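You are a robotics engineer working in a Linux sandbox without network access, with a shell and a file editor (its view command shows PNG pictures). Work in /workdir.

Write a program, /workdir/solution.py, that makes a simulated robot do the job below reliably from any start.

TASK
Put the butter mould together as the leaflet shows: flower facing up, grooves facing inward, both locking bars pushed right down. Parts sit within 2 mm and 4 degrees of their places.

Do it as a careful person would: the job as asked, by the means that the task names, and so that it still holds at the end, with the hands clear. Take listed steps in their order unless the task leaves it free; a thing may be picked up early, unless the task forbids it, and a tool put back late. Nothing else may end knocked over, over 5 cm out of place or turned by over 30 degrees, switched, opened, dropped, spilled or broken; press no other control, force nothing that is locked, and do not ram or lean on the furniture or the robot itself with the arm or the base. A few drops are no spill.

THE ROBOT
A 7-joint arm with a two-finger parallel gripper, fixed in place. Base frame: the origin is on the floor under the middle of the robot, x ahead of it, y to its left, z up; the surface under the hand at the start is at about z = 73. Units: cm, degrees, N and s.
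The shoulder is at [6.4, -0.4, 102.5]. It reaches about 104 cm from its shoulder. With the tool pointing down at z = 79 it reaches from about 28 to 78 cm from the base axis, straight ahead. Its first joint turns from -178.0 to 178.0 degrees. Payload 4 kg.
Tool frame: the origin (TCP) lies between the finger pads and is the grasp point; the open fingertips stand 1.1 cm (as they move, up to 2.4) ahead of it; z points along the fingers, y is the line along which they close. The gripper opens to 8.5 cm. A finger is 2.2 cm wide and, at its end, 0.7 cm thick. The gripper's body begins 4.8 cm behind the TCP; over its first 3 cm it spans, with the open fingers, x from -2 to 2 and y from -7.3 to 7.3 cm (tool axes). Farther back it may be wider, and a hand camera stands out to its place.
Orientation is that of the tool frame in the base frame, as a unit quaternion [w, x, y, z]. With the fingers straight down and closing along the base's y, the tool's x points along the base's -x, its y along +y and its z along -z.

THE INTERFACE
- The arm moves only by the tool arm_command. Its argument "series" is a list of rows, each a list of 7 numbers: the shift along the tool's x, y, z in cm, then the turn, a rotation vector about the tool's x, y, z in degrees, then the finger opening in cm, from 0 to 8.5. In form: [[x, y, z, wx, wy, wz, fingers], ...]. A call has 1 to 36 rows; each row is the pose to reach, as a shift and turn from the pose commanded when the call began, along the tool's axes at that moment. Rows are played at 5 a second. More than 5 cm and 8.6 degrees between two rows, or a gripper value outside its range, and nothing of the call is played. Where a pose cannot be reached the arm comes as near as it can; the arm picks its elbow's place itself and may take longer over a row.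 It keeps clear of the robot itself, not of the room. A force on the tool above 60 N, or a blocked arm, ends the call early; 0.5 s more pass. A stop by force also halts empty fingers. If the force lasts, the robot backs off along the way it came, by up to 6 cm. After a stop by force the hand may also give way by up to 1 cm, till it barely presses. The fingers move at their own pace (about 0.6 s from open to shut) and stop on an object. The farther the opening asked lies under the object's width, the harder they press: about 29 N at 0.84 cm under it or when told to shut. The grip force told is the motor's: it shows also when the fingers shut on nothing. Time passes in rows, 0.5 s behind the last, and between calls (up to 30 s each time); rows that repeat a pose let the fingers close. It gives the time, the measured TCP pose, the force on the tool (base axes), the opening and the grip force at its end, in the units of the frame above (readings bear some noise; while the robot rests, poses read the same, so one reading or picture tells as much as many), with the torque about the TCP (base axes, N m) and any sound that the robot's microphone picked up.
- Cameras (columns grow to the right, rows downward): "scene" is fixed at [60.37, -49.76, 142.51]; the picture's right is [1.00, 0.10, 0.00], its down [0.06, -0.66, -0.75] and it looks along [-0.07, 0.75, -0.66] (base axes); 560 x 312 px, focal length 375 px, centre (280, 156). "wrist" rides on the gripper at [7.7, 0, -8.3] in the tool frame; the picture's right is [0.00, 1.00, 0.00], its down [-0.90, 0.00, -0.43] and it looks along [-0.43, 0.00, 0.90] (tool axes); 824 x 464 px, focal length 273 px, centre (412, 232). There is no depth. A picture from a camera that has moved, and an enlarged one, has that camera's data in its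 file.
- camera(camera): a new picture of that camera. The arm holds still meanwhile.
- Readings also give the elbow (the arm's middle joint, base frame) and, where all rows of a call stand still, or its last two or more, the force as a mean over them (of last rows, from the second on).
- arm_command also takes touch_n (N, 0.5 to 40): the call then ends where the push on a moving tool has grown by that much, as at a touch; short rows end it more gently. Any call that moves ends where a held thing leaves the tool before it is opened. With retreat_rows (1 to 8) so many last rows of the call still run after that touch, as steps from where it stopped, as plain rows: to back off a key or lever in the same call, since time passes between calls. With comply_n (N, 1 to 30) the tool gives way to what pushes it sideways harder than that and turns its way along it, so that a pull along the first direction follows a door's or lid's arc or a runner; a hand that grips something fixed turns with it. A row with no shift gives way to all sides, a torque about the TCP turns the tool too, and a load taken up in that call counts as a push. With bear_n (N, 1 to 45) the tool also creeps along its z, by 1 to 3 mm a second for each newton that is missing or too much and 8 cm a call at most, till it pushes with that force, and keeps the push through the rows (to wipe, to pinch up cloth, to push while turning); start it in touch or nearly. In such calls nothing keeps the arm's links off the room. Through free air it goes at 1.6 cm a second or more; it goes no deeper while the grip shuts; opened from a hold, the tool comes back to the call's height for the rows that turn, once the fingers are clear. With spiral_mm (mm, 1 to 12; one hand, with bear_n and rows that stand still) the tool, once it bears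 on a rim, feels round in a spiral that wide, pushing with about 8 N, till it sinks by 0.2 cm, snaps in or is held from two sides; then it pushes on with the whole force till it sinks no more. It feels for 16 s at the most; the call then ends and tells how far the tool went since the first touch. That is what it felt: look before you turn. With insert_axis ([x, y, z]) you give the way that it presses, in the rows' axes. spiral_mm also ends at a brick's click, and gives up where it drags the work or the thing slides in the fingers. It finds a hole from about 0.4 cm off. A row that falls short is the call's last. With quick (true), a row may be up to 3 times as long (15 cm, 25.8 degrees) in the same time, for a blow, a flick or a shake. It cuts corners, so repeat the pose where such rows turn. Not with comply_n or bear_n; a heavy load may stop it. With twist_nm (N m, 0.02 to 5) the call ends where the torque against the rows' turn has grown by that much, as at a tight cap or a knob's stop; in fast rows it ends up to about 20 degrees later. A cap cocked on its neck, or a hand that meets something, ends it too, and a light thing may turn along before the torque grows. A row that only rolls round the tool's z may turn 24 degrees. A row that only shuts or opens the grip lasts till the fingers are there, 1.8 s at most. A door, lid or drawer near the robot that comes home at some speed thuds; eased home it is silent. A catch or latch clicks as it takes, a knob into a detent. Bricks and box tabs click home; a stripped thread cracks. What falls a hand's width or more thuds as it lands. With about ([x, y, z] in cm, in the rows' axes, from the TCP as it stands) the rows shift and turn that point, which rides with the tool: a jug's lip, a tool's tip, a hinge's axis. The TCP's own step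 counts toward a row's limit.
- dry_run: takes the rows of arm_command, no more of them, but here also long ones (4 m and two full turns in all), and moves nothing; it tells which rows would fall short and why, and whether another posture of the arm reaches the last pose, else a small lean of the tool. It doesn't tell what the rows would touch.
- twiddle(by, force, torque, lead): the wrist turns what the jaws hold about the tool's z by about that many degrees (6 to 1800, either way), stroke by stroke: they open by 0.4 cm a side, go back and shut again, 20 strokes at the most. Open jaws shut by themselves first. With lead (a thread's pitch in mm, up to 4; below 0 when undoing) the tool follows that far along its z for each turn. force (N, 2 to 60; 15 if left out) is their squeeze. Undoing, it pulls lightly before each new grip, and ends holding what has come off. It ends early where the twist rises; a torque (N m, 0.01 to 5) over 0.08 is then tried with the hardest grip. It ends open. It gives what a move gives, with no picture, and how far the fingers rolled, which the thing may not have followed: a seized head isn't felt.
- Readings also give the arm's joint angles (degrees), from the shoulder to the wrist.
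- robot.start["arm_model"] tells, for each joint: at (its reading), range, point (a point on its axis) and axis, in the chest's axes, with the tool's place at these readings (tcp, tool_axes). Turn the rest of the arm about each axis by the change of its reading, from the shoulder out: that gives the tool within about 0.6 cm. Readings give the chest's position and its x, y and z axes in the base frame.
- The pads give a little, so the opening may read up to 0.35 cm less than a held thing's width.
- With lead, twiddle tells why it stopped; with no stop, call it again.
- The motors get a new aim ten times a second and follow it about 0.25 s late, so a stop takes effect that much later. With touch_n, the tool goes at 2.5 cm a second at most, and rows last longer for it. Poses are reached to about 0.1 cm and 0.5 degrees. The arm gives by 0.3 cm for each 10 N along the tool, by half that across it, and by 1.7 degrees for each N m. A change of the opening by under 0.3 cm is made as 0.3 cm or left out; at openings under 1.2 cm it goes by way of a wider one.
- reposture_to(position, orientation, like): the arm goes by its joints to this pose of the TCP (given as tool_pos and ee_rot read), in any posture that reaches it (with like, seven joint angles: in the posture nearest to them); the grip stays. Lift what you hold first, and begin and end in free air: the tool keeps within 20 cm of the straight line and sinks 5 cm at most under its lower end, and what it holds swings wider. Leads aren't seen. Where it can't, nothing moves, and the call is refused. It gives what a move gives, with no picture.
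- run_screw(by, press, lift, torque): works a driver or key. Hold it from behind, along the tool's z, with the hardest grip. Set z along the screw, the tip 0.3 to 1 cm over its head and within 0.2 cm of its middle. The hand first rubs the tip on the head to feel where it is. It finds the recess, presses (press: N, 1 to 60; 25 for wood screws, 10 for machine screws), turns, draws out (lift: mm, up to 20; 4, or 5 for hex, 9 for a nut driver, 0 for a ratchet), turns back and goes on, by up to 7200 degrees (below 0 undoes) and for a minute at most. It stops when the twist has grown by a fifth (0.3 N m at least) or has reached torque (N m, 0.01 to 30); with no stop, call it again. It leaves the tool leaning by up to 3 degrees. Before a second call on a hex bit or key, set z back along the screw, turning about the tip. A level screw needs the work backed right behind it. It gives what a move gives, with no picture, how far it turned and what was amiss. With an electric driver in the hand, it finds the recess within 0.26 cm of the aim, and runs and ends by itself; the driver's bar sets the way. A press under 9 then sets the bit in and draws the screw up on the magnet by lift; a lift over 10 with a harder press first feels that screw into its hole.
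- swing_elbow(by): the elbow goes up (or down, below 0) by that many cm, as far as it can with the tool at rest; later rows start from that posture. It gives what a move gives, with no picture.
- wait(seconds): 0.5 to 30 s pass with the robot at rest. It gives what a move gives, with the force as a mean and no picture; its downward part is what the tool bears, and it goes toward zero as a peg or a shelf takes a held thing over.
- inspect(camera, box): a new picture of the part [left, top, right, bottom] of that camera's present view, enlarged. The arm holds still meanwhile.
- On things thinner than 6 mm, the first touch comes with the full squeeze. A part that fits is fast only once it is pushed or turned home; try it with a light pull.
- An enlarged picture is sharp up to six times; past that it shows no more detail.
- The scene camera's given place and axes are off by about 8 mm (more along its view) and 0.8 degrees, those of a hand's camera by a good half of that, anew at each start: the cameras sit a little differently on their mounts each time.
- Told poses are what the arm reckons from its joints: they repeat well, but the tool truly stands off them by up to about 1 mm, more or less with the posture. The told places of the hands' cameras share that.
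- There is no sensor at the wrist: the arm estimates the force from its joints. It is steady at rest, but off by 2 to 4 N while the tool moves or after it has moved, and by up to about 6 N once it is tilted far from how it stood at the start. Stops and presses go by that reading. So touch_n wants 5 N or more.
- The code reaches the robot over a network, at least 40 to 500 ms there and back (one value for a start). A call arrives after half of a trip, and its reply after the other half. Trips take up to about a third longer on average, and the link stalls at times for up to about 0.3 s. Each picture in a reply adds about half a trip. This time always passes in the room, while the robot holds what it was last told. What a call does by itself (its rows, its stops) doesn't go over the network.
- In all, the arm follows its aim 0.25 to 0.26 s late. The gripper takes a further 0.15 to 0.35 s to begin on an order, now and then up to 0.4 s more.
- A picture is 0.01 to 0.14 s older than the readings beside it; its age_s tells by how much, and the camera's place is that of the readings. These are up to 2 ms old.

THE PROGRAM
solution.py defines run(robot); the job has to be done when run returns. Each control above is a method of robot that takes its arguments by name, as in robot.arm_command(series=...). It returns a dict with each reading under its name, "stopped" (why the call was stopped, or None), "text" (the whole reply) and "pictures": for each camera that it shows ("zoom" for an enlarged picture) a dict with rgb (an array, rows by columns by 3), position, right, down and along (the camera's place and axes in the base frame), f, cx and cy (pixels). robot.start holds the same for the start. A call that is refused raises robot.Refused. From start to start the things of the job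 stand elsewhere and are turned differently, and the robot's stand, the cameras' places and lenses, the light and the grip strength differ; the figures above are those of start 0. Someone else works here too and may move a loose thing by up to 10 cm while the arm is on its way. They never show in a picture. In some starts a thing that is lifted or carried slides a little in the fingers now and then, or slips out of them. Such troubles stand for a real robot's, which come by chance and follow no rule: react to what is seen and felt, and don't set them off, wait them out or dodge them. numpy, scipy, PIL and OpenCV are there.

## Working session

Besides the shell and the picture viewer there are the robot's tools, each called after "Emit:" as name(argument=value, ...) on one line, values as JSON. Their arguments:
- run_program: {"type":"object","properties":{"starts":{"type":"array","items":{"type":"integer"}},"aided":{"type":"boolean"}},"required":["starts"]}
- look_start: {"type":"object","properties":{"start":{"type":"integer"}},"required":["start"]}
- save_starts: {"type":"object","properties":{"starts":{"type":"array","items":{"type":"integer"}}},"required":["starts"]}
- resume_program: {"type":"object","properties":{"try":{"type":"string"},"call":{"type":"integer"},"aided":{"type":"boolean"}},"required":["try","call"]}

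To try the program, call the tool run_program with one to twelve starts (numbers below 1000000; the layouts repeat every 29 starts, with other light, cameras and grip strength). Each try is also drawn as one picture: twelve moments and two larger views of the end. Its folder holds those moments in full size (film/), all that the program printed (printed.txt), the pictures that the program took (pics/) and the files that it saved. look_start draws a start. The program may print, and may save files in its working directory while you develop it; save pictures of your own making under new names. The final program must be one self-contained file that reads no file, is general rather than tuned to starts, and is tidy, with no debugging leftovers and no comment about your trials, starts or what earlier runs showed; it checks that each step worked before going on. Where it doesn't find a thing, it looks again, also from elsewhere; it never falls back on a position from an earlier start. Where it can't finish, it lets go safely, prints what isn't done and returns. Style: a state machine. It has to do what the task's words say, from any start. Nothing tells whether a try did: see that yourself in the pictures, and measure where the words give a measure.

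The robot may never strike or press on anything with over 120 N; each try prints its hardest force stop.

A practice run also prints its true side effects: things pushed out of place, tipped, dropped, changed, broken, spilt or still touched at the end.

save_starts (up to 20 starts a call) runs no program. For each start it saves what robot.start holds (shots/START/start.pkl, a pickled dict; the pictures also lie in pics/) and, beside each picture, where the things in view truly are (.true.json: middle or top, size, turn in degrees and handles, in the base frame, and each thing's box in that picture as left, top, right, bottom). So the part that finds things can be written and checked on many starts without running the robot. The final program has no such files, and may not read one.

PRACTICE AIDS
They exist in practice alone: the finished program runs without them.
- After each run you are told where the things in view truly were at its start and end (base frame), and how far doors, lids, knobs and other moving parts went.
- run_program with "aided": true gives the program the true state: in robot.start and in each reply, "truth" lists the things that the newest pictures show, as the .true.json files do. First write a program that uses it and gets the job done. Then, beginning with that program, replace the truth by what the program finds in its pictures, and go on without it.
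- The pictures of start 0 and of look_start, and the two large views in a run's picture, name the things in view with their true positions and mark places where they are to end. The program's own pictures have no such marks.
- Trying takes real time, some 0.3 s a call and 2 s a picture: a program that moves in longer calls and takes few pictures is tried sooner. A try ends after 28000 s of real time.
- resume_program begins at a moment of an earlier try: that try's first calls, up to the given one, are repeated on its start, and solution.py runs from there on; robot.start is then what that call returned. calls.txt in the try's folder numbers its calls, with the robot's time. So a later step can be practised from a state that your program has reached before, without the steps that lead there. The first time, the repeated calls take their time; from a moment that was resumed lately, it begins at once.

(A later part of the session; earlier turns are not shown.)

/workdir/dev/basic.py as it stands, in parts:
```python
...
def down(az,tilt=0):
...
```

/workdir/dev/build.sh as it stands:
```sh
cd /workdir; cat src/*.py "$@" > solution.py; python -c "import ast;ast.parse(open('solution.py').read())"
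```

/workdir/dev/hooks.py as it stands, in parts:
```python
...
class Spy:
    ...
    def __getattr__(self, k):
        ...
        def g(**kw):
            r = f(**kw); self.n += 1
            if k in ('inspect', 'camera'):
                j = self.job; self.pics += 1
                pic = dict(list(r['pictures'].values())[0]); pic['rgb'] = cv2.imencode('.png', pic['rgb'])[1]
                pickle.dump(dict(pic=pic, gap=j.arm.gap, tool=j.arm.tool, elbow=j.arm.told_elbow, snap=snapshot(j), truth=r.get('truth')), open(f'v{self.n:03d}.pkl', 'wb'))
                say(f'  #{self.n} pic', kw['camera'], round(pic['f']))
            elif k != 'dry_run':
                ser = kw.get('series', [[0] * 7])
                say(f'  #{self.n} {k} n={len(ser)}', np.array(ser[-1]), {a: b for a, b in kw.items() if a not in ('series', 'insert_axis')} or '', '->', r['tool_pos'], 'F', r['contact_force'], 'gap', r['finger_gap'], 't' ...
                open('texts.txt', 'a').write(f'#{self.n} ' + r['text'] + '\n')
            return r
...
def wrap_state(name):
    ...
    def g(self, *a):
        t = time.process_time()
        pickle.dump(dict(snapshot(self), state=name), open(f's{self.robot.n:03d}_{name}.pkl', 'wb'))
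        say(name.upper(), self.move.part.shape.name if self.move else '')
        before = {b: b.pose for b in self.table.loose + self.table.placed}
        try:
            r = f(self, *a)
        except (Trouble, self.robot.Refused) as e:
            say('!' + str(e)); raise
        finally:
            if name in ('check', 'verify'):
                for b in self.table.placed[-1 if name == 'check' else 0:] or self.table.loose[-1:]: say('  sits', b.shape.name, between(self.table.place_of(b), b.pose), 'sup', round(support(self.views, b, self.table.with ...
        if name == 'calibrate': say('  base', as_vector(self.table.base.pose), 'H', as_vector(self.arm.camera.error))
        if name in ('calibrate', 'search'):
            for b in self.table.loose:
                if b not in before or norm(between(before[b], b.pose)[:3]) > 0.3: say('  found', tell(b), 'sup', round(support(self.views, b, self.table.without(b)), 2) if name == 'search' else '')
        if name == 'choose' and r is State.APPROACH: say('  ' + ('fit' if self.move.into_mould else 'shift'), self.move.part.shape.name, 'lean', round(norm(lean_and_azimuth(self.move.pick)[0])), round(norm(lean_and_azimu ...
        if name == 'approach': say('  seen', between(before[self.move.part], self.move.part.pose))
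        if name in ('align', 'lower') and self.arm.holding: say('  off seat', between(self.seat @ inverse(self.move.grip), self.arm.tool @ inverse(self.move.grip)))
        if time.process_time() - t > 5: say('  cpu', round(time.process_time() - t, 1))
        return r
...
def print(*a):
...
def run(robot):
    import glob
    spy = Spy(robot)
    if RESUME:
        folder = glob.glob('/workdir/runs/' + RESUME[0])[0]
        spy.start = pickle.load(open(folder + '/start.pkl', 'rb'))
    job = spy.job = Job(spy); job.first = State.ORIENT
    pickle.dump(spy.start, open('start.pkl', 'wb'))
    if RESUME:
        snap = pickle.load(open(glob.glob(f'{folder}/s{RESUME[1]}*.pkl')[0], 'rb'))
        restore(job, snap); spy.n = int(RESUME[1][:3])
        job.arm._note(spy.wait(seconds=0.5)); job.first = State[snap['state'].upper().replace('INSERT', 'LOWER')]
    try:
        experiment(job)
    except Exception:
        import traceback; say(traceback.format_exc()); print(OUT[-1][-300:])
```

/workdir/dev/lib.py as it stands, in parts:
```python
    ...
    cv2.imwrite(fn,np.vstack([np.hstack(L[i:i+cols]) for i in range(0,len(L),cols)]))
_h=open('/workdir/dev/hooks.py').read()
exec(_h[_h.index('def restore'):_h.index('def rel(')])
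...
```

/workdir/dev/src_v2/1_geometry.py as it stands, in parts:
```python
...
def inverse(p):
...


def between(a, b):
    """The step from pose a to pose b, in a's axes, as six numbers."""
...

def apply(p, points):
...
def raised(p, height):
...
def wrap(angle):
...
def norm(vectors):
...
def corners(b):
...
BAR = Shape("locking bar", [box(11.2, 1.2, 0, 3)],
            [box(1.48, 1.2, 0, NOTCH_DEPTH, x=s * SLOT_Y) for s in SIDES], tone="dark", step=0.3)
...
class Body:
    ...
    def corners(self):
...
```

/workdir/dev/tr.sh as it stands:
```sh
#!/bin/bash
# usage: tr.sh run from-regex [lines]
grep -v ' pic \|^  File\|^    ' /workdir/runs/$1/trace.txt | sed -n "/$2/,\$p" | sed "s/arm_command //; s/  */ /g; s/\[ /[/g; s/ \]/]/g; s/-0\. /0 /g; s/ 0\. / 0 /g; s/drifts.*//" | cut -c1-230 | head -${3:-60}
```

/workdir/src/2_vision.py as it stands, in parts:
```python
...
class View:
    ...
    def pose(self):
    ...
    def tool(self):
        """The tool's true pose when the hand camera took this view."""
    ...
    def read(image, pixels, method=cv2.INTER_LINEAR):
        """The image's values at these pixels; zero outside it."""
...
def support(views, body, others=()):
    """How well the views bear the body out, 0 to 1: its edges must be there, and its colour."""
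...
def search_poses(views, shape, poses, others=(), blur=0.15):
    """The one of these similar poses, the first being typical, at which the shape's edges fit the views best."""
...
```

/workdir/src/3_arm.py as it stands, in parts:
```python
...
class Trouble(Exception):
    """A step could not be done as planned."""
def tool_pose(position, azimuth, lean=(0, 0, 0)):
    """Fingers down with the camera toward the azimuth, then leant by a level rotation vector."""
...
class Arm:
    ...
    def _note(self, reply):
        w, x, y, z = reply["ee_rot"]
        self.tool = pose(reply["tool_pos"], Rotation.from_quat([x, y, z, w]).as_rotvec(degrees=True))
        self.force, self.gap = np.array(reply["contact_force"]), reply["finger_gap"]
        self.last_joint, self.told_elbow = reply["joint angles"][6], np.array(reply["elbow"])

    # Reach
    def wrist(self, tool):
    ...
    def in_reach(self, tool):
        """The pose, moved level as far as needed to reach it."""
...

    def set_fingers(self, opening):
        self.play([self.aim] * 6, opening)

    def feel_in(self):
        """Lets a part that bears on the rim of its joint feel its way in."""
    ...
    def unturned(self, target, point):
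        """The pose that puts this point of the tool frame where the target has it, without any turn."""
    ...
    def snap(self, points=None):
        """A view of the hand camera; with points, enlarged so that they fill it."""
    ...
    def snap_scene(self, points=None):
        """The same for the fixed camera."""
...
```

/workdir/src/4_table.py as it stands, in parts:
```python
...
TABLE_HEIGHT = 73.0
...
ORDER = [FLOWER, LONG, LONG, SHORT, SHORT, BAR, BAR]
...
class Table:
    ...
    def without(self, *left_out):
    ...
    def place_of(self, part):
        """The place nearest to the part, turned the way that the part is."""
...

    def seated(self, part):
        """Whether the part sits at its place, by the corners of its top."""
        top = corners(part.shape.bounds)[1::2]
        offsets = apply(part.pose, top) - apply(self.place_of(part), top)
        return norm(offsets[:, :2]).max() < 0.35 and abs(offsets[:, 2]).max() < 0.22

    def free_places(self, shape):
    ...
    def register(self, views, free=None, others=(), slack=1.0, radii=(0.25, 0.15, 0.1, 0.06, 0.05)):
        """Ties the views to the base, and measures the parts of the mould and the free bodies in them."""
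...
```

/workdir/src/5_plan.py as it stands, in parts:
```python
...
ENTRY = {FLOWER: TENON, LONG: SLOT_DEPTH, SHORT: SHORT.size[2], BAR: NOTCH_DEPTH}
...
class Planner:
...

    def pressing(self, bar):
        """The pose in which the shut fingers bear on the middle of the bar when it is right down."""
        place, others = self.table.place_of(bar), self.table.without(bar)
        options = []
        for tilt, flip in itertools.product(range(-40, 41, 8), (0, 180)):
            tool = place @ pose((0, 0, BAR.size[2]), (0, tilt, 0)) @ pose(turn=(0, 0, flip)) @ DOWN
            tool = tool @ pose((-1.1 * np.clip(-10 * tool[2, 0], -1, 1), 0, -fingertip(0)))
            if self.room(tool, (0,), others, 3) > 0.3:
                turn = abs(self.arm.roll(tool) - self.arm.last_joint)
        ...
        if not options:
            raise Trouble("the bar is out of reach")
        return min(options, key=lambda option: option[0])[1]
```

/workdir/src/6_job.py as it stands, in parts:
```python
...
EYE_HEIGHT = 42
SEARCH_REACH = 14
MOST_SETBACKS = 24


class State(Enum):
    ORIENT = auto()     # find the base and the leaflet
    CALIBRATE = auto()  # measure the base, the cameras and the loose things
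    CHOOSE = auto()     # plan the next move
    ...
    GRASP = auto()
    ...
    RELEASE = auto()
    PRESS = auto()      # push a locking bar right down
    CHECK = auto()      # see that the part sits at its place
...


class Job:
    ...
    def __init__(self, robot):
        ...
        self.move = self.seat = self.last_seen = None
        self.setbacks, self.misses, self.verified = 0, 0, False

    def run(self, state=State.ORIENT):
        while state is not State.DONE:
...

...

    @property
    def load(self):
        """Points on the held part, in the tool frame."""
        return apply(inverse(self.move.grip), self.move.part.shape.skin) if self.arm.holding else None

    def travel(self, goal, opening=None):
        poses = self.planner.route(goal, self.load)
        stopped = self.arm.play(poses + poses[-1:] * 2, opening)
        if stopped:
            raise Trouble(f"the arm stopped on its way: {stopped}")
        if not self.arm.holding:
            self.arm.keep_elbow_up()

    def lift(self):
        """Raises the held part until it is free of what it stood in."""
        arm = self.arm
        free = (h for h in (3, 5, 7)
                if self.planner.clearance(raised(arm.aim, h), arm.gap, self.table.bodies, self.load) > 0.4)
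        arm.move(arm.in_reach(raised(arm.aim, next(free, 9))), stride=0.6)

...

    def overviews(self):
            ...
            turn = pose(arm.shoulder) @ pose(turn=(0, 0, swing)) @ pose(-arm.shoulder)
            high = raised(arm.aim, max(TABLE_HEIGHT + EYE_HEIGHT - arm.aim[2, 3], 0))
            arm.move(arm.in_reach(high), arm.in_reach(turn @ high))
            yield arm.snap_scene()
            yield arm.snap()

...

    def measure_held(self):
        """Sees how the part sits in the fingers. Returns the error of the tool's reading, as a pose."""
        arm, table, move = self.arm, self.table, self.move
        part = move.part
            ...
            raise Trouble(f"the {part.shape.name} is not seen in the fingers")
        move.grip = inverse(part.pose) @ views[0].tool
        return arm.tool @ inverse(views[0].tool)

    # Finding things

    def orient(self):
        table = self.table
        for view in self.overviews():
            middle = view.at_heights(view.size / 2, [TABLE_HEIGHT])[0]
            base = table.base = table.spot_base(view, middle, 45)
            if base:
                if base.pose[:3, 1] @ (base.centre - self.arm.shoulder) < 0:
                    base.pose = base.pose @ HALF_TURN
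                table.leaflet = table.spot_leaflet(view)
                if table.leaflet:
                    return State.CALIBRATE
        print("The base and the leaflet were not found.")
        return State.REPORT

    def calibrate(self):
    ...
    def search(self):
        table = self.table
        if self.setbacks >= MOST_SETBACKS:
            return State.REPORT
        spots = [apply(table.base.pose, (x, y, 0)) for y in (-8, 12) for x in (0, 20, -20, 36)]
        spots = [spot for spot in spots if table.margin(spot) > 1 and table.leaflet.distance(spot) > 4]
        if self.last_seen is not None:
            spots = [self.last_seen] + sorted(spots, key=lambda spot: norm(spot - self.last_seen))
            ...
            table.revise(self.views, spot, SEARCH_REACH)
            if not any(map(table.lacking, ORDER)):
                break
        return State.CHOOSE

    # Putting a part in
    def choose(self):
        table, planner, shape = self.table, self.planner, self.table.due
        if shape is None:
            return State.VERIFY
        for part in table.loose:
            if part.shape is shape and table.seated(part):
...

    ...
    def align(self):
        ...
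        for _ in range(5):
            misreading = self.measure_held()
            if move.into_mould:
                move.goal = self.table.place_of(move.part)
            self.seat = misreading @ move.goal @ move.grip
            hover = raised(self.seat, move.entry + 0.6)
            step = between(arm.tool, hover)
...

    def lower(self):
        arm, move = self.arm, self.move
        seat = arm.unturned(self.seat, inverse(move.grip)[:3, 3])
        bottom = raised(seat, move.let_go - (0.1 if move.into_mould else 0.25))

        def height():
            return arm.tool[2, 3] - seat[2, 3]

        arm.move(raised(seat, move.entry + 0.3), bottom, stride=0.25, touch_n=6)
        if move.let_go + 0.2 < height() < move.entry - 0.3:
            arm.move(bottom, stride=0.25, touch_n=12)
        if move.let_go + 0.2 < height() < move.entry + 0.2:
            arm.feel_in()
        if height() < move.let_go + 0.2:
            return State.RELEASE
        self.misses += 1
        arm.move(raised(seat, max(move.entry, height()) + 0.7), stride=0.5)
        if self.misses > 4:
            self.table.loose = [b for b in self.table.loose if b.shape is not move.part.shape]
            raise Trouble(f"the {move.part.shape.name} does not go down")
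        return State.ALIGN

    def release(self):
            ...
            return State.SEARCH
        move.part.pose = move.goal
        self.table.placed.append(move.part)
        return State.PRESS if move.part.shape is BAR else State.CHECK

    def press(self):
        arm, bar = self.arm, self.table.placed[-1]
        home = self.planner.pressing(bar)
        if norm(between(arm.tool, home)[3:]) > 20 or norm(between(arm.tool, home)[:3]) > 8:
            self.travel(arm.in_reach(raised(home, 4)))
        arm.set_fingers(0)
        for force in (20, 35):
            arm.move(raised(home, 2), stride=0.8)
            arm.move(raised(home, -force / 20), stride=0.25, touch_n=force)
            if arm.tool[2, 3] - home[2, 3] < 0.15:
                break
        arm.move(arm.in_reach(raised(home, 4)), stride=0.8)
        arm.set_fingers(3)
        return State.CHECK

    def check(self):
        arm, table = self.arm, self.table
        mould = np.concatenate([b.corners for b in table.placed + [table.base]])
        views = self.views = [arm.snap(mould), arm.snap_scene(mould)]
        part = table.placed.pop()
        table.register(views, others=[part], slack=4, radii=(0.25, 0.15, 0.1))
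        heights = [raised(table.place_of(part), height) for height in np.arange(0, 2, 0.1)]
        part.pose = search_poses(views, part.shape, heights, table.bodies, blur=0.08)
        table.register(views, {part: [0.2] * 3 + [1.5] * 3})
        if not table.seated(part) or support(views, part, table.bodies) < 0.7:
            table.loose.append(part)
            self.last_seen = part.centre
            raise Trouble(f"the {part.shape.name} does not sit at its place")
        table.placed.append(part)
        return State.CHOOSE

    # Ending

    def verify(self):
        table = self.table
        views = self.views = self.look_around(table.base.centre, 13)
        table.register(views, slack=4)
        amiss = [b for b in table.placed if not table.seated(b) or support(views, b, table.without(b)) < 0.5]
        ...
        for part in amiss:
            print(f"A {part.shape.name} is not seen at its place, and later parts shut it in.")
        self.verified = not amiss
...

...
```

```bash
cd /workdir; cp -r src dev/src_v3; python - <<'E'
import re
def sub(f,a,b,n=1):
    s=open(f).read(); assert s.count(a)>=1,(f,a); open(f,'w').write(s.replace(a,b) if n==0 else s.replace(a,b,n))
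A='src/3_arm.py';J='src/6_job.py';T='src/4_table.py';P='src/5_plan.py'
sub(A,'''        self.last_joint, self.told_elbow = reply["joint angles"][6], np.array(reply["elbow"])
''','''        self.first_joint, *_, self.last_joint = reply["joint angles"]
        self.told_elbow = np.array(reply["elbow"])
''')
sub(A,'''    def set_fingers(self, opening):''','''    @property
    def twisted(self):
        """Whether the first joint points far from the tool, so that it would soon run into its end."""
        return abs(wrap(self.first_joint - self.outward(self.wrist(self.tool)))) > 60

    def untwist(self):
        """Goes by the joints into the plain posture, with the elbow up and the fingers down."""
        outward, roll = float(self.outward(self.aim[:3, 3])), float(np.clip(self.last_joint, -110, 110))
        goal = self.in_reach(tool_pose(self.aim[:3, 3], outward + roll))
        orientation = np.roll(Rotation.from_matrix(goal[:3, :3]).as_quat(), 1)
        self._note(self.robot.reposture_to(position=goal[:3, 3].tolist(), orientation=orientation.tolist(),
                                           like=[outward, 25, 0, 75, 0, 80, roll]))
        self.aim = self.tool

    def rise_to(self, height):
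        self.move(self.in_reach(raised(self.aim, max(height - self.aim[2, 3], 0))))

    def set_fingers(self, opening):''')
sub(J,'''class State(Enum):
''','''class State(Enum):
    UNTWIST = auto()    # bring the arm into its plain posture
''')
sub(J,'''    PRESS = auto()      # push a locking bar right down''','''    PRESS = auto()      # push a locking bar right down, or any part that stands too high''')
sub(J,'''        self.setbacks, self.misses, self.verified = 0, 0, False

    def run(self, state=State.ORIENT):''','''        self.setbacks, self.misses, self.presses, self.verified = 0, 0, 0, False

    def run(self, state=State.UNTWIST):''')
sub(J,'''            high = raised(arm.aim, max(TABLE_HEIGHT + EYE_HEIGHT - arm.aim[2, 3], 0))
            arm.move(arm.in_reach(high), arm.in_reach(turn @ high))
''','''            arm.rise_to(TABLE_HEIGHT + EYE_HEIGHT)
            arm.move(arm.in_reach(turn @ arm.aim))
''')
sub(J,'''    def measure_held(self):
        """Sees how the part sits in the fingers. Returns the error of the tool's reading, as a pose."""
''','''    def measure_held(self):
        """Sees how the part sits in the fingers, and from that the tool's reading with the part at its goal."""
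''')
sub(J,'''        move.grip = inverse(part.pose) @ views[0].tool
        return arm.tool @ inverse(views[0].tool)

    # Finding things
''','''        move.grip = inverse(part.pose) @ views[0].tool
        if move.into_mould:
            move.goal = table.place_of(part)
        self.seat = arm.tool @ inverse(views[0].tool) @ move.goal @ move.grip

    @property
    def needs_pressing(self):
        return self.presses < MOST_PRESSES and not all(map(self.table.seated, self.table.placed))

    # Finding things

    def untwist(self):
        if self.arm.twisted:
            self.arm.rise_to(TABLE_HEIGHT + EYE_HEIGHT)
            self.arm.untwist()
        if self.arm.twisted:
            raise Trouble("the arm does not come into its plain posture")
        return State.SEARCH if self.table.off_top else State.ORIENT
''')
sub(J,'''MOST_SETBACKS = 24
''','''MOST_SETBACKS, MOST_PRESSES = 24, 2
''')
sub(J,'''            if not any(map(table.lacking, ORDER)):
                break
        return State.CHOOSE
''','''            if not any(map(table.lacking, ORDER)) and all(map(table.seated, table.topmost)):
                break
        return State.CHOOSE
''')
sub(J,'''        if shape is None:
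            return State.VERIFY
''','''        if self.needs_pressing:
            return State.PRESS
        if shape is None:
            return State.VERIFY
''')
sub(J,'''            misreading = self.measure_held()
            if move.into_mould:
                move.goal = self.table.place_of(move.part)
            self.seat = misreading @ move.goal @ move.grip
            hover''','''            self.measure_held()
            if move.into_mould and self.needs_pressing:
                raise Trouble("a part of the mould has been pushed out of its place")
            hover''')
s=open(J).read()
a=s.index('    def lower(self):');b=s.index('        self.misses += 1')
s=s[:a]+'''    def lower(self):
        arm, move = self.arm, self.move
        seat = arm.unturned(self.seat, inverse(move.grip)[:3, 3])
        bottom = raised(seat, move.let_go - (0.1 if move.into_mould else 0.25))
        # A part that is deep in its grooves is never drawn out again: it would take the long boards along.
        low_enough = max(move.let_go + 0.2, move.entry - 1.5)

        def height():
            return arm.tool[2, 3] - self.seat[2, 3]

        arm.move(raised(seat, move.entry + 0.3), bottom, stride=0.25, touch_n=6)
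        if move.let_go + 0.2 < height() < move.entry - 0.3:
            arm.move(bottom, stride=0.25, touch_n=12)
        if height() > low_enough:
            self.measure_held()
        if low_enough < height() < move.entry + 0.2:
            arm.feel_in()
        if height() <= low_enough:
            return State.RELEASE
'''+s[b:]
s=s.replace("arm.move(raised(seat, max(move.entry, height()) + 0.7), stride=0.5)","arm.move(raised(self.seat, max(move.entry, height()) + 0.7), stride=0.5)")
a=s.index('    def press(self):');b=s.index('    # Ending')
s=s[:a]+'''    def press(self):
        arm, table = self.arm, self.table
        part = next((b for b in table.placed if not table.seated(b)), table.placed[-1])
        self.presses += 1
        home = self.planner.pressing(part)
        over = raised(home, max(table.top_offsets(part)[:, 2].max(), 0) + 2)
        if norm(between(arm.tool, over)[3:]) > 20 or norm(between(arm.tool, over)[:3]) > 6:
            self.travel(arm.in_reach(raised(over, 2)))
        arm.set_fingers(0)
        for force in (20, 35) if part.shape is BAR else (15,):
            arm.move(over, stride=0.8)
            arm.move(raised(home, -force / 20), stride=0.25, touch_n=force)
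            if arm.tool[2, 3] - home[2, 3] < 0.15:
                break
        arm.move(arm.in_reach(raised(over, 2)), stride=0.8)
        arm.set_fingers(3)
        return State.CHECK

    def check(self):
        arm, table = self.arm, self.table
        mould = np.concatenate([b.corners for b in table.placed + [table.base]])
        views = self.views = [arm.snap(mould), arm.snap_scene(mould)]
        part = table.placed.pop()
        table.register(views, others=[part], slack=4, radii=(0.25, 0.15, 0.1))
        highest = ENTRY[part.shape] + 1
        heights = [raised(table.place_of(part), height) for height in np.arange(0, highest, 0.1)]
        part.pose = search_poses(views, part.shape, heights, table.bodies, blur=0.08)
        table.register(views, {part: [0.2] * 3 + [1.5] * 3})
        only_high = self.presses < MOST_PRESSES and table.seated(part, height=highest - 1.2)
        if not (table.seated(part) or only_high) or support(views, part, table.bodies) < 0.7:
            table.loose.append(part)
            self.last_seen = part.centre
            raise Trouble(f"the {part.shape.name} does not sit at its place")
        table.placed.append(part)
        return State.CHOOSE

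'''+s[b:]
s=s.replace('''        move.part.pose = move.goal
        self.table.placed.append(move.part)
''','''        move.part.pose, self.presses = move.goal, 0
        self.table.placed.append(move.part)
''')
s=s.replace('''        if self.setbacks >= MOST_SETBACKS:
            return State.REPORT
        return State.SEARCH if self.table.off_top else State.ORIENT

    def report''','''        return State.UNTWIST if self.setbacks < MOST_SETBACKS else State.REPORT

    def report''')
s=s.replace('''print(f"A {part.shape.name} is not seen at its place, and later parts shut it in.")''','''print(f"One {part.shape.name} is not seen at its place, and later parts shut it in.")''')
open(J,'w').write(s)
sub(T,'''    def seated(self, part):
        """Whether the part sits at its place, by the corners of its top."""
        top = corners(part.shape.bounds)[1::2]
        offsets = apply(part.pose, top) - apply(self.place_of(part), top)
        return norm(offsets[:, :2]).max() < 0.35 and abs(offsets[:, 2]).max() < 0.22
''','''    def top_offsets(self, part):
        """How far the corners of the part's top are from where they belong."""
        top = corners(part.shape.bounds)[1::2]
        return apply(part.pose, top) - apply(self.place_of(part), top)

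    def seated(self, part, height=0.22):
        offsets = self.top_offsets(part)
        return norm(offsets[:, :2]).max() < 0.35 and abs(offsets[:, 2]).max() < height
''')
sub(P,'''    def pressing(self, bar):
        """The pose in which the shut fingers bear on the middle of the bar when it is right down."""
        place, others = self.table.place_of(bar), self.table.without(bar)
''','''    def pressing(self, part):
        """The pose in which the shut fingers bear on the middle of the part when it is right down."""
        place, others = self.table.place_of(part), self.table.without(part)
''')
sub(P,'place @ pose((0, 0, BAR.size[2]), (0, tilt, 0))','place @ pose((0, 0, part.shape.size[2]), (0, tilt, 0))')
sub(P,'raise Trouble("the bar is out of reach")','raise Trouble(f"the {part.shape.name} is out of reach")')
H='dev/hooks.py'
sub(H,'job.first = State.ORIENT','job.first = State.UNTWIST')
sub(H,"if k == 'swing_elbow' else ''","if k in ('swing_elbow', 'reposture_to') else ''")
sub(H,"        except (Trouble, self.robot.Refused) as e:","        except (Trouble, self.robot.Refused) as e:")
E
cat dev/t_chk.py
```

```text
exec(open('/workdir/dev/lib.py').read())
for run in sorted(sum((glob.glob('/workdir/runs/'+a+'*') for a in sys.argv[1:]),[])):
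    name=os.path.basename(run); o=[]
    for n in calls(run,'check'):
        m=pics_after(run,n,1)[0]; j=load(name,m); t=j.table
        part=t.placed[-1]
        try: j.check(); r=''
        except Trouble: r='X'
        top=corners(part.shape.bounds)[1::2]; d=apply(part.pose,top)-apply(t.place_of(part),top)
        o.append(f'{r}{norm(d[:,:2]).max():.2f}/{abs(d[:,2]).max():.2f}')
    print(name,*o)
```

```bash
cd /workdir; python - <<'E'
J='src/6_job.py';s=open(J).read()
s=s.replace('''        highest = ENTRY[part.shape] + 1
        heights = [raised(table.place_of(part), height) for height in np.arange(0, highest, 0.1)]
''','''        entry = ENTRY[part.shape]
        heights = [raised(table.place_of(part), height) for height in np.arange(0, entry + 1, 0.1)]
''').replace('height=highest - 1.2','height=entry - 0.2')
open(J,'w').write(s)
E
export OMP_NUM_THREADS=1 OPENBLAS_NUM_THREADS=1; (python dev/t_chk.py 016 017 > dev/o1.txt &  python dev/t_chk.py 019 020 > dev/o2.txt; wait); cat dev/o1.txt dev/o2.txt; bash dev/build.sh dev/hooks.py
```

```text
016_start13 0.02/0.05 0.06/0.05 0.06/0.07 0.05/0.02 0.04/0.04 0.04/0.05 0.03/0.04
016_start20 0.00/0.02 0.05/0.01 0.05/0.01 0.04/0.05 0.07/0.03 0.02/0.07
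016_start3 0.07/0.06 0.03/0.08 0.04/0.04 0.03/0.03 0.06/0.07 0.04/0.06
016_start5 0.06/0.02 0.04/0.02 0.03/0.02 0.04/0.05 0.01/0.03 0.02/0.06 0.03/0.04
016_start6 0.05/0.09 0.02/0.05 0.03/0.06 0.03/0.03 0.03/0.02 0.04/0.06 0.02/0.07
016_start7 0.02/0.08 0.04/0.04 0.02/0.02 0.01/0.04 0.05/0.03 0.05/0.03 0.02/0.04
017_start10 0.04/0.04 0.07/0.01 0.03/0.02 0.06/0.05 0.04/0.04 0.02/0.04 0.05/0.04
017_start12 0.03/0.13 0.05/0.02 0.02/0.04 0.04/0.06 0.03/0.05 0.02/0.05 0.03/0.04
017_start20 0.03/0.03 0.03/0.02 0.05/0.02 0.01/0.06 0.04/0.02 0.06/0.07 0.04/0.05
017_start24 0.05/0.03 0.06/0.08 0.03/0.07 0.05/0.06 0.04/0.01 0.04/0.03 0.03/0.02
017_start28 0.08/0.05 0.05/0.03 0.02/0.04 0.06/0.03 0.07/0.03 0.02/0.06 0.02/0.03
017_start9 0.03/0.02 0.09/0.03 0.04/0.04 0.05/0.03 0.04/0.05 0.01/0.03 0.04/0.07
019_start14 0.07/0.01 0.07/0.04
019_start16 0.04/0.04 0.04/0.04 0.04/0.06 0.03/0.04 0.04/0.06 0.04/0.04 0.02/0.05
019_start2 0.06/0.05 0.05/0.02 0.04/0.04 0.04/0.05 0.01/0.07 0.02/0.07 0.04/0.05
019_start23 0.05/0.02 0.05/0.03 0.02/0.03 0.07/0.06 0.04/0.03 0.01/0.05 0.02/0.02
019_start3 0.06/0.08 0.02/0.07 0.04/0.05 0.04/0.03 0.06/0.04 0.02/0.05 0.03/0.14
019_start8 0.07/0.08 0.08/0.12 0.02/0.09 0.06/0.06 0.05/0.04 0.02/0.05 0.05/0.05
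020_start29 0.06/0.06 0.02/0.02 0.08/0.05 0.05/0.02 0.06/0.03 0.03/0.05 0.06/0.06
020_start30 0.06/0.03 0.01/0.05 0.04/0.04 0.06/0.05 0.03/0.04 0.01/0.04 0.02/0.04
020_start31 0.04/0.08 0.07/0.03 0.03/0.06 0.03/0.06 0.05/0.10 0.02/0.06 0.02/0.09
020_start33 0.04/0.06 0.03/0.02 0.07/0.03 0.03/0.03 0.03/0.04 0.03/0.06 0.03/0.05
020_start37 0.03/0.05 0.07/0.04 0.05/0.05 0.01/0.03 0.04/0.02 0.02/0.06 0.02/0.05
020_start40 0.06/0.04 0.02/0.03 0.03/0.04 0.05/0.03 0.05/0.05 0.04/0.03 0.03/0.05
020_start43 0.05/0.06 0.04/0.02 0.03/0.01 0.06/0.03
020_start44 0.04/0.05 0.05/0.11 0.03/0.04 0.05/0.07 0.05/0.03 0.02/0.03 0.03/0.05
020_start45 0.07/0.03 0.07/0.12 0.03/0.07 0.03/0.04 0.05/0.02 0.03/0.03 0.05/0.02
020_start46
020_start47 0.03/0.04 0.06/0.01 0.06/0.01 0.05/0.04 0.03/0.06 0.03/0.07 0.07/0.06
020_start48 0.05/0.05 0.03/0.01 0.04/0.04 0.04/0.04 0.02/0.04 0.01/0.06 0.04/0.05
```

Emit:
run_program(starts=[46,43,21,17,51,52,54,55], aided=true)

```text
start 46: the program ran to its end; ended at 306 s after 153 calls; force stops 0; side effects: none; picture: runs/021_start46/film.png
truly, at the start (base frame, cm): carved flower block middle [63.2, 10.0, 74.1], turned -103.0 degrees; long grooved board middle [32.2, 50.4, 77.4], turned -155.0 degrees; short end board middle [69.8, 19.4, 76.9], turned -14.0 degrees; dark locking bar middle [39.4, 33.8, 74.5], turned -114.0 degrees; long grooved board middle [34.7, 44.9, 77.4], turned 25.0 degrees; short end board middle [75.6, 18.0, 76.9], turned -14.0 degrees; dark locking bar middle [55.2, 18.5, 74.5], turned -103.0 degrees; gold cone disc middle [73.4, -5.5, 76.0], turned -45.0 degrees
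truly, at the end (base frame, cm): carved flower block middle [50.5, 35.0, 75.7], turned 135.0 degrees; long grooved board middle [53.0, 37.5, 77.8], turned 135.0 degrees; short end board middle [46.7, 38.9, 78.3], turned -45.0 degrees; dark locking bar middle [55.8, 29.7, 80.9], turned -45.0 degrees; long grooved board middle [48.0, 32.5, 77.8], turned -45.0 degrees; short end board middle [54.4, 31.2, 78.3], turned -45.0 degrees; dark locking bar middle [45.3, 40.3, 80.9], turned -45.0 degrees; leaflet middle [67.3, 48.5, 86.3], turned -46.0 degrees; slotted side rest middle [33.5, 47.5, 74.2], turned -65.0 degrees; slotted end rest middle [72.5, 18.7, 74.2], turned -14.0 degrees
The butter mould is put together.

start 43: the program ran to its end; ended at 397 s after 189 calls; force stops 0; side effects: none; picture: runs/021_start43/film.png
truly, at the start (base frame, cm): carved flower block middle [46.8, 34.5, 74.1], turned -42.0 degrees; long grooved board middle [31.2, 58.5, 77.4], turned -150.0 degrees; short end board middle [63.1, 24.1, 76.9], turned -47.0 degrees; dark locking bar middle [39.5, 42.2, 74.5], turned -7.0 degrees; long grooved board middle [34.2, 53.3, 77.4], turned 30.0 degrees; short end board middle [67.2, 19.7, 76.9], turned -47.0 degrees; dark locking bar middle [54.0, 27.9, 74.5], turned 118.0 degrees; slotted side rest middle [32.7, 55.9, 74.2], turned -60.0 degrees
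truly, at the end (base frame, cm): carved flower block middle [54.1, 45.6, 75.7], turned -45.0 degrees; long grooved board middle [56.6, 48.1, 77.8], turned 135.0 degrees; short end board middle [50.3, 49.5, 78.3], turned -45.0 degrees; dark locking bar middle [59.3, 40.3, 80.9], turned -45.0 degrees; long grooved board middle [51.6, 43.1, 77.8], turned -45.0 degrees; short end board middle [58.0, 41.8, 78.3], turned -45.0 degrees; dark locking bar middle [48.9, 50.8, 80.9], turned 135.0 degrees; leaflet middle [70.4, 57.1, 86.3], turned -43.0 degrees; slotted side rest middle [32.7, 55.8, 74.2], turned -60.0 degrees; slotted end rest middle [65.2, 21.8, 74.2], turned -48.0 degrees
The butter mould is put together.

start 21: the program ran to its end; ended at 309 s after 156 calls; force stops 0; side effects: none; picture: runs/021_start21/film.png
truly, at the start (base frame, cm): carved flower block middle [69.1, 6.5, 74.1], turned 92.0 degrees; long grooved board middle [34.5, 44.9, 77.4], turned -133.0 degrees; short end board middle [72.2, 22.6, 76.9], turned -52.0 degrees; dark locking bar middle [46.9, 25.7, 74.5], turned 102.0 degrees; long grooved board middle [38.8, 40.8, 77.4], turned 47.0 degrees; short end board middle [75.8, 17.8, 76.9], turned -52.0 degrees; dark locking bar middle [61.8, 22.1, 74.5], turned 113.0 degrees
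truly, at the end (base frame, cm): carved flower block middle [57.6, 35.0, 75.7], turned -45.0 degrees; long grooved board middle [60.1, 37.5, 77.8], turned 135.0 degrees; short end board middle [53.7, 38.9, 78.3], turned -45.0 degrees; dark locking bar middle [52.4, 40.2, 80.9], turned 135.0 degrees; long grooved board middle [55.2, 32.5, 77.8], turned -45.0 degrees; short end board middle [61.5, 31.2, 78.3], turned -45.0 degrees; dark locking bar middle [62.8, 29.8, 80.9], turned 135.0 degrees; leaflet middle [68.4, 52.3, 86.3], turned -48.0 degrees; slotted side rest middle [36.7, 42.8, 74.2], turned -43.0 degrees; slotted end rest middle [74.0, 20.2, 74.2], turned -52.0 degrees
The butter mould is put together.

start 17: the program ran to its end; ended at 355 s after 158 calls; force stops 0; side effects: none; picture: runs/021_start17/film.png
truly, at the start (base frame, cm): carved flower block middle [63.2, 10.0, 74.1], turned -103.0 degrees; long grooved board middle [32.2, 50.4, 77.4], turned -155.0 degrees; short end board middle [69.8, 19.4, 76.9], turned -14.0 degrees; dark locking bar middle [39.4, 33.8, 74.5], turned -114.0 degrees; long grooved board middle [34.7, 44.9, 77.4], turned 25.0 degrees; short end board middle [75.6, 18.0, 76.9], turned -14.0 degrees; dark locking bar middle [55.2, 18.5, 74.5], turned -103.0 degrees; gold cone disc middle [73.4, -5.5, 76.0], turned -45.0 degrees; slotted end rest middle [72.7, 18.7, 74.2], turned -14.0 degrees
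truly, at the end (base frame, cm): carved flower block middle [50.6, 35.0, 75.7], turned 135.0 degrees; long grooved board middle [53.0, 37.5, 77.8], turned 135.0 degrees; short end board middle [46.7, 38.9, 78.3], turned -45.0 degrees; dark locking bar middle [55.8, 29.8, 80.9], turned -45.0 degrees; long grooved board middle [48.1, 32.5, 77.8], turned -45.0 degrees; short end board middle [54.5, 31.2, 78.3], turned -45.0 degrees; dark locking bar middle [45.3, 40.2, 80.9], turned -45.0 degrees; leaflet middle [67.3, 48.5, 86.3], turned -46.0 degrees; slotted side rest middle [33.4, 47.6, 74.2], turned -65.0 degrees; slotted end rest middle [72.6, 18.7, 74.2], turned -14.0 degrees
The butter mould is put together.

start 51: the program ran to its end; ended at 309 s after 151 calls; force stops 0; side effects: none; picture: runs/021_start51/film.png
truly, at the start (base frame, cm): carved flower block middle [71.0, -0.5, 74.1], turned -82.0 degrees; long grooved board middle [34.6, 42.6, 77.4], turned -128.0 degrees; short end board middle [74.1, 17.2, 76.9], turned -45.0 degrees; dark locking bar middle [43.1, 29.4, 74.5], turned -18.0 degrees; long grooved board middle [39.3, 38.9, 77.4], turned 52.0 degrees; short end board middle [78.3, 12.9, 76.9], turned -45.0 degrees; dark locking bar middle [56.3, 9.2, 74.5], turned 177.0 degrees; slotted side rest middle [36.9, 40.7, 74.2], turned -38.0 degrees
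truly, at the end (base frame, cm): carved flower block middle [57.6, 27.9, 75.7], turned -45.0 degrees; long grooved board middle [60.1, 30.4, 77.8], turned 135.0 degrees; short end board middle [53.8, 31.8, 78.3], turned -45.0 degrees; dark locking bar middle [52.4, 33.2, 80.9], turned -45.0 degrees; long grooved board middle [55.2, 25.5, 77.8], turned -45.0 degrees; short end board middle [61.6, 24.1, 78.3], turned -45.0 degrees; dark locking bar middle [62.9, 22.7, 80.9], turned 135.0 degrees; leaflet middle [78.9, 36.4, 86.3], turned -46.0 degrees; slotted end rest middle [76.0, 15.3, 74.2], turned -48.0 degrees; slotted side rest middle [37.0, 40.7, 74.2], turned -38.0 degrees
The butter mould is put together.

start 52: the program ran to its end; ended at 359 s after 159 calls; force stops 0; side effects: none; picture: runs/021_start52/film.png
truly, at the start (base frame, cm): carved flower block middle [66.3, 2.8, 74.1], turned -18.0 degrees; long grooved board middle [35.9, 48.4, 77.4], turned -154.0 degrees; short end board middle [67.9, 19.1, 76.9], turned -59.0 degrees; dark locking bar middle [41.0, 32.9, 74.5], turned -17.0 degrees; long grooved board middle [38.6, 43.0, 77.4], turned 26.0 degrees; short end board middle [71.1, 14.0, 76.9], turned -59.0 degrees; dark locking bar middle [48.3, 22.5, 74.5], turned -112.0 degrees; gold cone disc middle [76.9, -9.0, 76.0], turned -45.0 degrees; silver cone disc middle [83.1, -15.2, 76.0], turned -45.0 degrees
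truly, at the end (base frame, cm): carved flower block middle [54.1, 31.5, 75.7], turned -45.0 degrees; long grooved board middle [56.6, 34.0, 77.8], turned 135.0 degrees; short end board middle [50.2, 35.4, 78.3], turned -45.0 degrees; dark locking bar middle [48.9, 36.7, 80.9], turned -45.0 degrees; long grooved board middle [51.6, 29.0, 77.8], turned -45.0 degrees; short end board middle [58.0, 27.6, 78.3], turned -45.0 degrees; dark locking bar middle [59.3, 26.2, 80.9], turned -45.0 degrees; leaflet middle [72.4, 44.5, 86.3], turned -45.0 degrees; slotted side rest middle [37.3, 45.7, 74.2], turned -64.0 degrees; slotted end rest middle [69.5, 16.6, 74.2], turned -59.0 degrees
The butter mould is put together.

start 54: the program ran to its end; ended at 346 s after 159 calls; force stops 0; side effects: none; picture: runs/021_start54/film.png
truly, at the start (base frame, cm): carved flower block middle [63.2, 5.6, 74.1], turned -121.0 degrees; long grooved board middle [40.4, 41.7, 77.4], turned -123.0 degrees; short end board middle [74.3, 19.6, 76.9], turned -40.0 degrees; dark locking bar middle [43.9, 21.3, 74.5], turned -147.0 degrees; long grooved board middle [45.4, 38.4, 77.4], turned 57.0 degrees; short end board middle [78.9, 15.7, 76.9], turned -40.0 degrees; dark locking bar middle [53.9, 12.4, 74.5], turned -139.0 degrees; slotted side rest middle [42.9, 40.1, 74.2], turned -33.0 degrees
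truly, at the end (base frame, cm): carved flower block middle [57.6, 28.0, 75.7], turned 135.0 degrees; long grooved board middle [60.1, 30.4, 77.8], turned 135.0 degrees; short end board middle [53.8, 31.8, 78.3], turned -45.0 degrees; dark locking bar middle [62.9, 22.7, 80.9], turned -45.0 degrees; long grooved board middle [55.1, 25.5, 77.8], turned -45.0 degrees; short end board middle [61.5, 24.1, 78.3], turned -46.0 degrees; dark locking bar middle [52.4, 33.2, 80.9], turned -45.0 degrees; leaflet middle [72.1, 44.8, 86.3], turned -45.0 degrees; slotted side rest middle [42.8, 40.1, 74.2], turned -33.0 degrees; slotted end rest middle [76.7, 17.6, 74.2], turned -40.0 degrees
The butter mould is put together.

start 55: the program ran to its end; ended at 334 s after 160 calls; force stops 0; side effects: none; picture: runs/021_start55/film.png
truly, at the start (base frame, cm): carved flower block middle [65.3, -4.4, 74.1], turned -27.0 degrees; long grooved board middle [40.1, 37.8, 77.4], turned -134.0 degrees; short end board middle [68.8, 13.4, 76.9], turned -77.0 degrees; dark locking bar middle [43.5, 17.7, 74.5], turned 151.0 degrees; long grooved board middle [44.4, 33.6, 77.4], turned 46.0 degrees; short end board middle [70.1, 7.5, 76.9], turned -77.0 degrees; dark locking bar middle [53.7, 8.2, 74.5], turned -110.0 degrees; slotted side rest middle [42.2, 35.7, 74.2], turned -44.0 degrees
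truly, at the end (base frame, cm): carved flower block middle [54.1, 24.4, 75.7], turned -45.0 degrees; long grooved board middle [56.6, 26.9, 77.8], turned 135.0 degrees; short end board middle [50.2, 28.3, 78.3], turned -45.0 degrees; dark locking bar middle [59.3, 19.2, 80.9], turned 135.0 degrees; long grooved board middle [51.6, 21.9, 77.8], turned -45.0 degrees; short end board middle [58.0, 20.5, 78.3], turned -45.0 degrees; dark locking bar middle [48.9, 29.7, 80.9], turned -45.0 degrees; leaflet middle [68.5, 39.0, 86.3], turned -47.0 degrees; slotted side rest middle [42.3, 35.7, 74.2], turned -44.0 degrees; slotted end rest middle [69.5, 10.2, 74.2], turned -78.0 degrees
The butter mould is put together.
```

```bash
cd /workdir; python dev/sum.py 021; grep -h reposture runs/021*/trace.txt | cut -c1-330; dev/tr.sh 021_start43 'LOWER end' 14 | cut -c1-170
```

```text
021_start17 |flo L |lon L |lon L |end L |end L |loc L |loc L ver
021_start21 |flo L @ |lon L |lon L |end L |end L |loc L |loc L ver
021_start43 |flo L |lon L |lon L |end L |end (-0.1,-0.4,0) L |loc [part slipped out of fingers] rec sea |~loc45/45 L sea |loc58/32 (-1.3,-0.1,5) L |loc L ver
021_start46 |flo L |lon L |lon L |end L |end L |loc L |loc L ver
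021_start51 |flo L |lon L |lon L |end L |end8/8 L |loc L |loc L ver
021_start52 |flo L |lon (-0.0,-0.3,0) L |lon L @ |end L |end L |loc L |loc L ver
021_start54 |flo L |lon (-0.0,-0.6,0) L |lon L |end L |end8/8 L |loc (-0.0,-0.3,-0) L |loc L ver
021_start55 |flo L |lon L (0.2,0.0,-2) @ |lon L (-0.2,0.0,3) @ |end L |end L |loc L |loc L ver
  #2 reposture_to n=1 [0 0 0 0 0 0 0] {'position': [45.998, -0.414, 115.0], 'orientation': [3.538677670234533e-17, 0.5779099202640792, 0.8161005600171867, 4.99717469303705e-17], 'like': [-0.6073428825115875, 25, 0, 75, 0, 80, 110.0]} -> [46.0, -0.47, 115.0] F [0.2, -2.6, 0.7] gap 8.51 t 8.4 [-2.1, 11.9, -1.7, 74.0, 0.4, 94.1, 10
  #2 reposture_to n=1 [0 0 0 0 0 0 0] {'position': [45.93, -1.168, 115.0], 'orientation': [3.5863456979912404e-17, 0.5856946999719747, 0.8105317504112585, 4.963075568742245e-17], 'like': [-1.704165104817636, 25, 0, 75, 0, 80, 110.0]} -> [45.88, -1.17, 115.0] F [-2.4, 0.5, 0.5] gap 8.51 t 8.2 [-3.9, 11.6, -2.7, 74.3, 0.5, 93.9, 1
LOWER end board
 #76 n=31 [-0.09 0.01 6.91 0 0 0 0.] {'touch_n': 6} -> [50.06, 49.35, 80.71] F [-0.7, -1.1, 4.6] gap 0.99 t 155.8 
 off seat [0. -0.01 0.08 -0.04 0.01 -0.02]
RELEASE end board
 #77 n=6 [0. 0 0. 0 0. 0 1.8] -> [50.07, 49.36, 80.55] F [-0.3, -0.5, 0.0] gap 1.76 t 157.8 
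 #78 n=11 [0.06 0 -6.27 0 0 0 1.8] -> [50.06, 49.29, 86.76] F [-0.7, 0.2, -1.3] gap 1.76 t 160.7 
CHECK end board
 sits end board [-0.03 0.06 0.01 0.76 0.27 0.13] sup 1.0
CHOOSE end board
 fit end board lean 2 0 w 1.0 open 3.0 goal [5.51 -0.02 2.2 0 0 89.89] rolls 24 6
APPROACH end board
 #81 n=17 [-8.97 32.79 2.43 -1.52 -0.63 2.16 3.] -> [66.86, 19.81, 84.3] F [0.1, 0.6, 0.2] gap 2.96 t 165.8 
 seen [0.08 0.02 0.02 1.51 -0.24 -0.69]
GRASP end board
```

```bash
cd /workdir; dev/tr.sh 021_start55 'ALIGN long' 46 | cut -c1-190; dev/tr.sh 021_start52 'ALIGN long' 46 | grep -B8 -A4 spiral | cut -c1-190
```

```text
ALIGN long board
 held change [-0.04 0.02 0.05 0.58 0.13 0.09] sup [0.81, 0.93] 
 #41 n=8 [0.04 0 2.63 -0.45 0.17 0.23 0.2] {'touch_n': 12} -> [51.61, 21.95, 82.26] F [2.4, 0.2, 0.5] gap 1.41 t 88.0 
 held change [0.02 0.01 0.03 0.15 -0.06 0.03] sup [0.86, 0.98] 
 #44 n=5 [-0.02 0 0 -0.09 -0.11 0.03 0.2] -> [51.6, 21.91, 82.26] F [1.5, 0.3, -1.1] gap 1.41 t 90.8 
 off seat [0.03 0.02 1.55 0.16 -0.07 0.05]
LOWER long board
 #45 n=10 [-0.02 0.01 1.68 0 0 0 0.2] {'touch_n': 6} -> [51.47, 22.08, 81.07] F [0.4, -1.4, 0.5] gap 1.41 t 93.2 stopped in row 9: the force on the tool changed by as much a 
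 #46 n=4 [0 0 0.45 0 0 0 0.2] {'touch_n': 12} -> [51.48, 22.09, 81.07] F [-1.6, -2.4, 8.0] gap 1.41 t 94.6 
 held change [0.16 -0.01 0.01 -0.11 -2.15 -0.09] sup [0.89, 0.98] 
 #49 n=1 [0. 0 0. 0 0. 0 0.2] {'bear_n': 10, 'spiral_mm': 2.5} -> [51.52, 21.96, 80.55] F [2.6, 0.8, 5.2] gap 1.41 t 112.6 
 off seat [0.14 0.01 -0.12 0.4 -2.26 -0.63]
RELEASE long board
 #50 n=6 [0. 0 0. 0 0. 0 2.2] -> [51.52, 21.98, 80.55] F [3.1, -1.4, -0.2] gap 2.25 t 115.2 
 #51 n=11 [0.04 0 -6.45 0 0 0 2.2] -> [51.51, 21.58, 86.68] F [1.8, 1.0, 1.8] gap 2.25 t 118.0 
CHECK long board
 sits long board [-0.05 0.06 -0.06 0.47 0.1 -0.09] sup 0.95
CHOOSE long board
 fit long board lean 0 0 w 1.4 open 3.4 goal [0. 3.5 1.2 0 0 180.] rolls -2 -73
APPROACH long board
 #54 n=17 [-19.59 -3.29 1.13 0.69 -0.09 -90.69 3.4] -> [40.1, 37.82, 85.38] F [2.0, 1.2, 1.5] gap 3.45 t 122.8 
 seen [0.11 0.21 -0.03 -0.39 -0.7 -0.1]
GRASP long board
 #56 n=9 [-0.16 0.19 5.03 0.78 -0.53 -0.03 3.4] {'touch_n': 10} -> [40.1, 37.55, 80.33] F [3.7, 0.3, 1.4] gap 3.45 t 126.2 
 #57 n=6 [0. 0 0. 0 0. 0 0.2] -> [40.09, 37.55, 80.35] F [3.3, 0.2, 1.4] gap 1.41 t 128.6 
 #58 n=7 [-0.02 -0.03 -3. 0 0 0 0.2] -> [40.07, 37.58, 83.28] F [2.2, -0.7, -1.0] gap 1.41 t 130.6 
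CARRY long board
 #59 n=17 [3.84 19.13 -1.85 0.07 0.64 90.53 0.2] -> [56.41, 26.85, 84.9] F [1.6, -1.5, 0.0] gap 1.41 t 134.7 
ALIGN long board
 held change [-0.06 0.06 0.03 -0.29 0.31 0.] sup [0.9, 0.95] 
 #62 n=8 [0.01 -0.04 2.63 -0.18 -0.01 0.17 0.2] {'touch_n': 12} -> [56.48, 26.92, 82.23] F [1.2, -0.6, 1.6] gap 1.41 t 138.4 
 held change [-0.02 -0.01 0.01 -0.03 0.1 0.01] sup [0.98, 0.99] 
 #65 n=5 [-0.02 -0.04 0 -0.05 -0.1 0.02 0.2] -> [56.48, 26.97, 82.27] F [1.7, 0.5, 0.6] gap 1.41 t 141.5 
 #66 n=5 [0.01 0 -0.02 -0.06 -0.08 -0.06 0.2] -> [56.51, 27.0, 82.28] F [4.4, 0.5, -0.1] gap 1.41 t 143.1 
 #67 n=5 [0.01 0.02 -0.01 -0.01 0.15 0.09 0.2] -> [56.49, 26.98, 82.27] F [2.3, -1.3, -1.9] gap 1.41 t 144.7 
 off seat [0.04 -0.01 1.56 0.14 -0.18 -0.03]
LOWER long board
 #68 n=10 [0.04 -0.02 1.68 0 0. 0 0.2] {'touch_n': 6} -> [56.52, 26.9, 81.4] F [0.9, -0.5, 1.1] gap 1.41 t 146.7 stopped in row 7: the force on the tool changed by as much a 
 #69 n=6 [0.01 0 0.79 0 0 0. 0.2] {'touch_n': 12} -> [56.48, 27.0, 81.17] F [-1.4, -1.2, 11.1] gap 1.41 t 148.5 
 held change [-0.21 0 0.03 -0.11 3. 0.04] sup [1.0, 0.98] 
 #72 n=1 [0. 0 0. 0 0. 0 0.2] {'bear_n': 10, 'spiral_mm': 2.5} -> [56.34, 26.93, 80.63] F [4.9, 0.8, 7.9] gap 1.41 t 166.8 
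 off seat [-0.04 0.01 -0.06 -1.12 2.36 0.44]
RELEASE long board
 #73 n=6 [0. 0 0. 0 0. 0 2.2] -> [56.34, 26.93, 80.63] F [2.5, 1.6, 1.4] gap 2.25 t 169.2 
 #74 n=11 [-0.11 0 -6.48 0 0 0. 2.2] -> [56.08, 26.95, 86.58] F [3.2, -1.4, 1.4] gap 2.25 t 172.0 
CHECK long board
ALIGN long board
 held change [-0.04 0.03 0 -0.07 0.2 -0.01] sup [0.86, 0.97] 
 #57 n=8 [0.16 -0.13 2.61 -0.14 -0.08 0.17 0.2] {'touch_n': 12} -> [56.6, 33.91, 82.41] F [1.2, 2.8, 1.2] gap 1.41 t 130.7 
 held change [-0.02 0 0.01 0.15 0.12 0.02] sup [0.93, 0.99] 
 off seat [-0.06 0 1.64 0.07 0.18 -0.1]
LOWER long board
 #60 n=10 [-0.04 -0.03 1.7 0 0. 0 0.2] {'touch_n': 6} -> [56.55, 33.99, 81.6] F [1.1, 0.8, 1.5] gap 1.41 t 134.8 stopped in row 7: the force on the tool changed by as much a 
 held change [0.03 0 0 -0.05 -0.26 0.04] sup [0.91, 0.97] 
 #63 n=1 [0. 0 0. 0 0. 0 0.2] {'bear_n': 10, 'spiral_mm': 2.5} -> [56.51, 34.02, 80.78] F [1.2, -0.2, 4.2] gap 1.44 t 154.6 
 off seat [0.08 -0.02 0.01 0.15 0.04 0.97]
RELEASE long board
 #64 n=6 [0. 0 0. 0 0. 0 2.2] -> [56.49, 34.04, 80.78] F [2.1, 2.6, 0.1] gap 2.24 t 157.4 
 #65 n=10 [0.02 0 -6.1 0 0 0 2.2] -> [56.46, 34.1, 86.52] F [1.3, 2.4, -1.5] gap 2.24 t 160.2 
```

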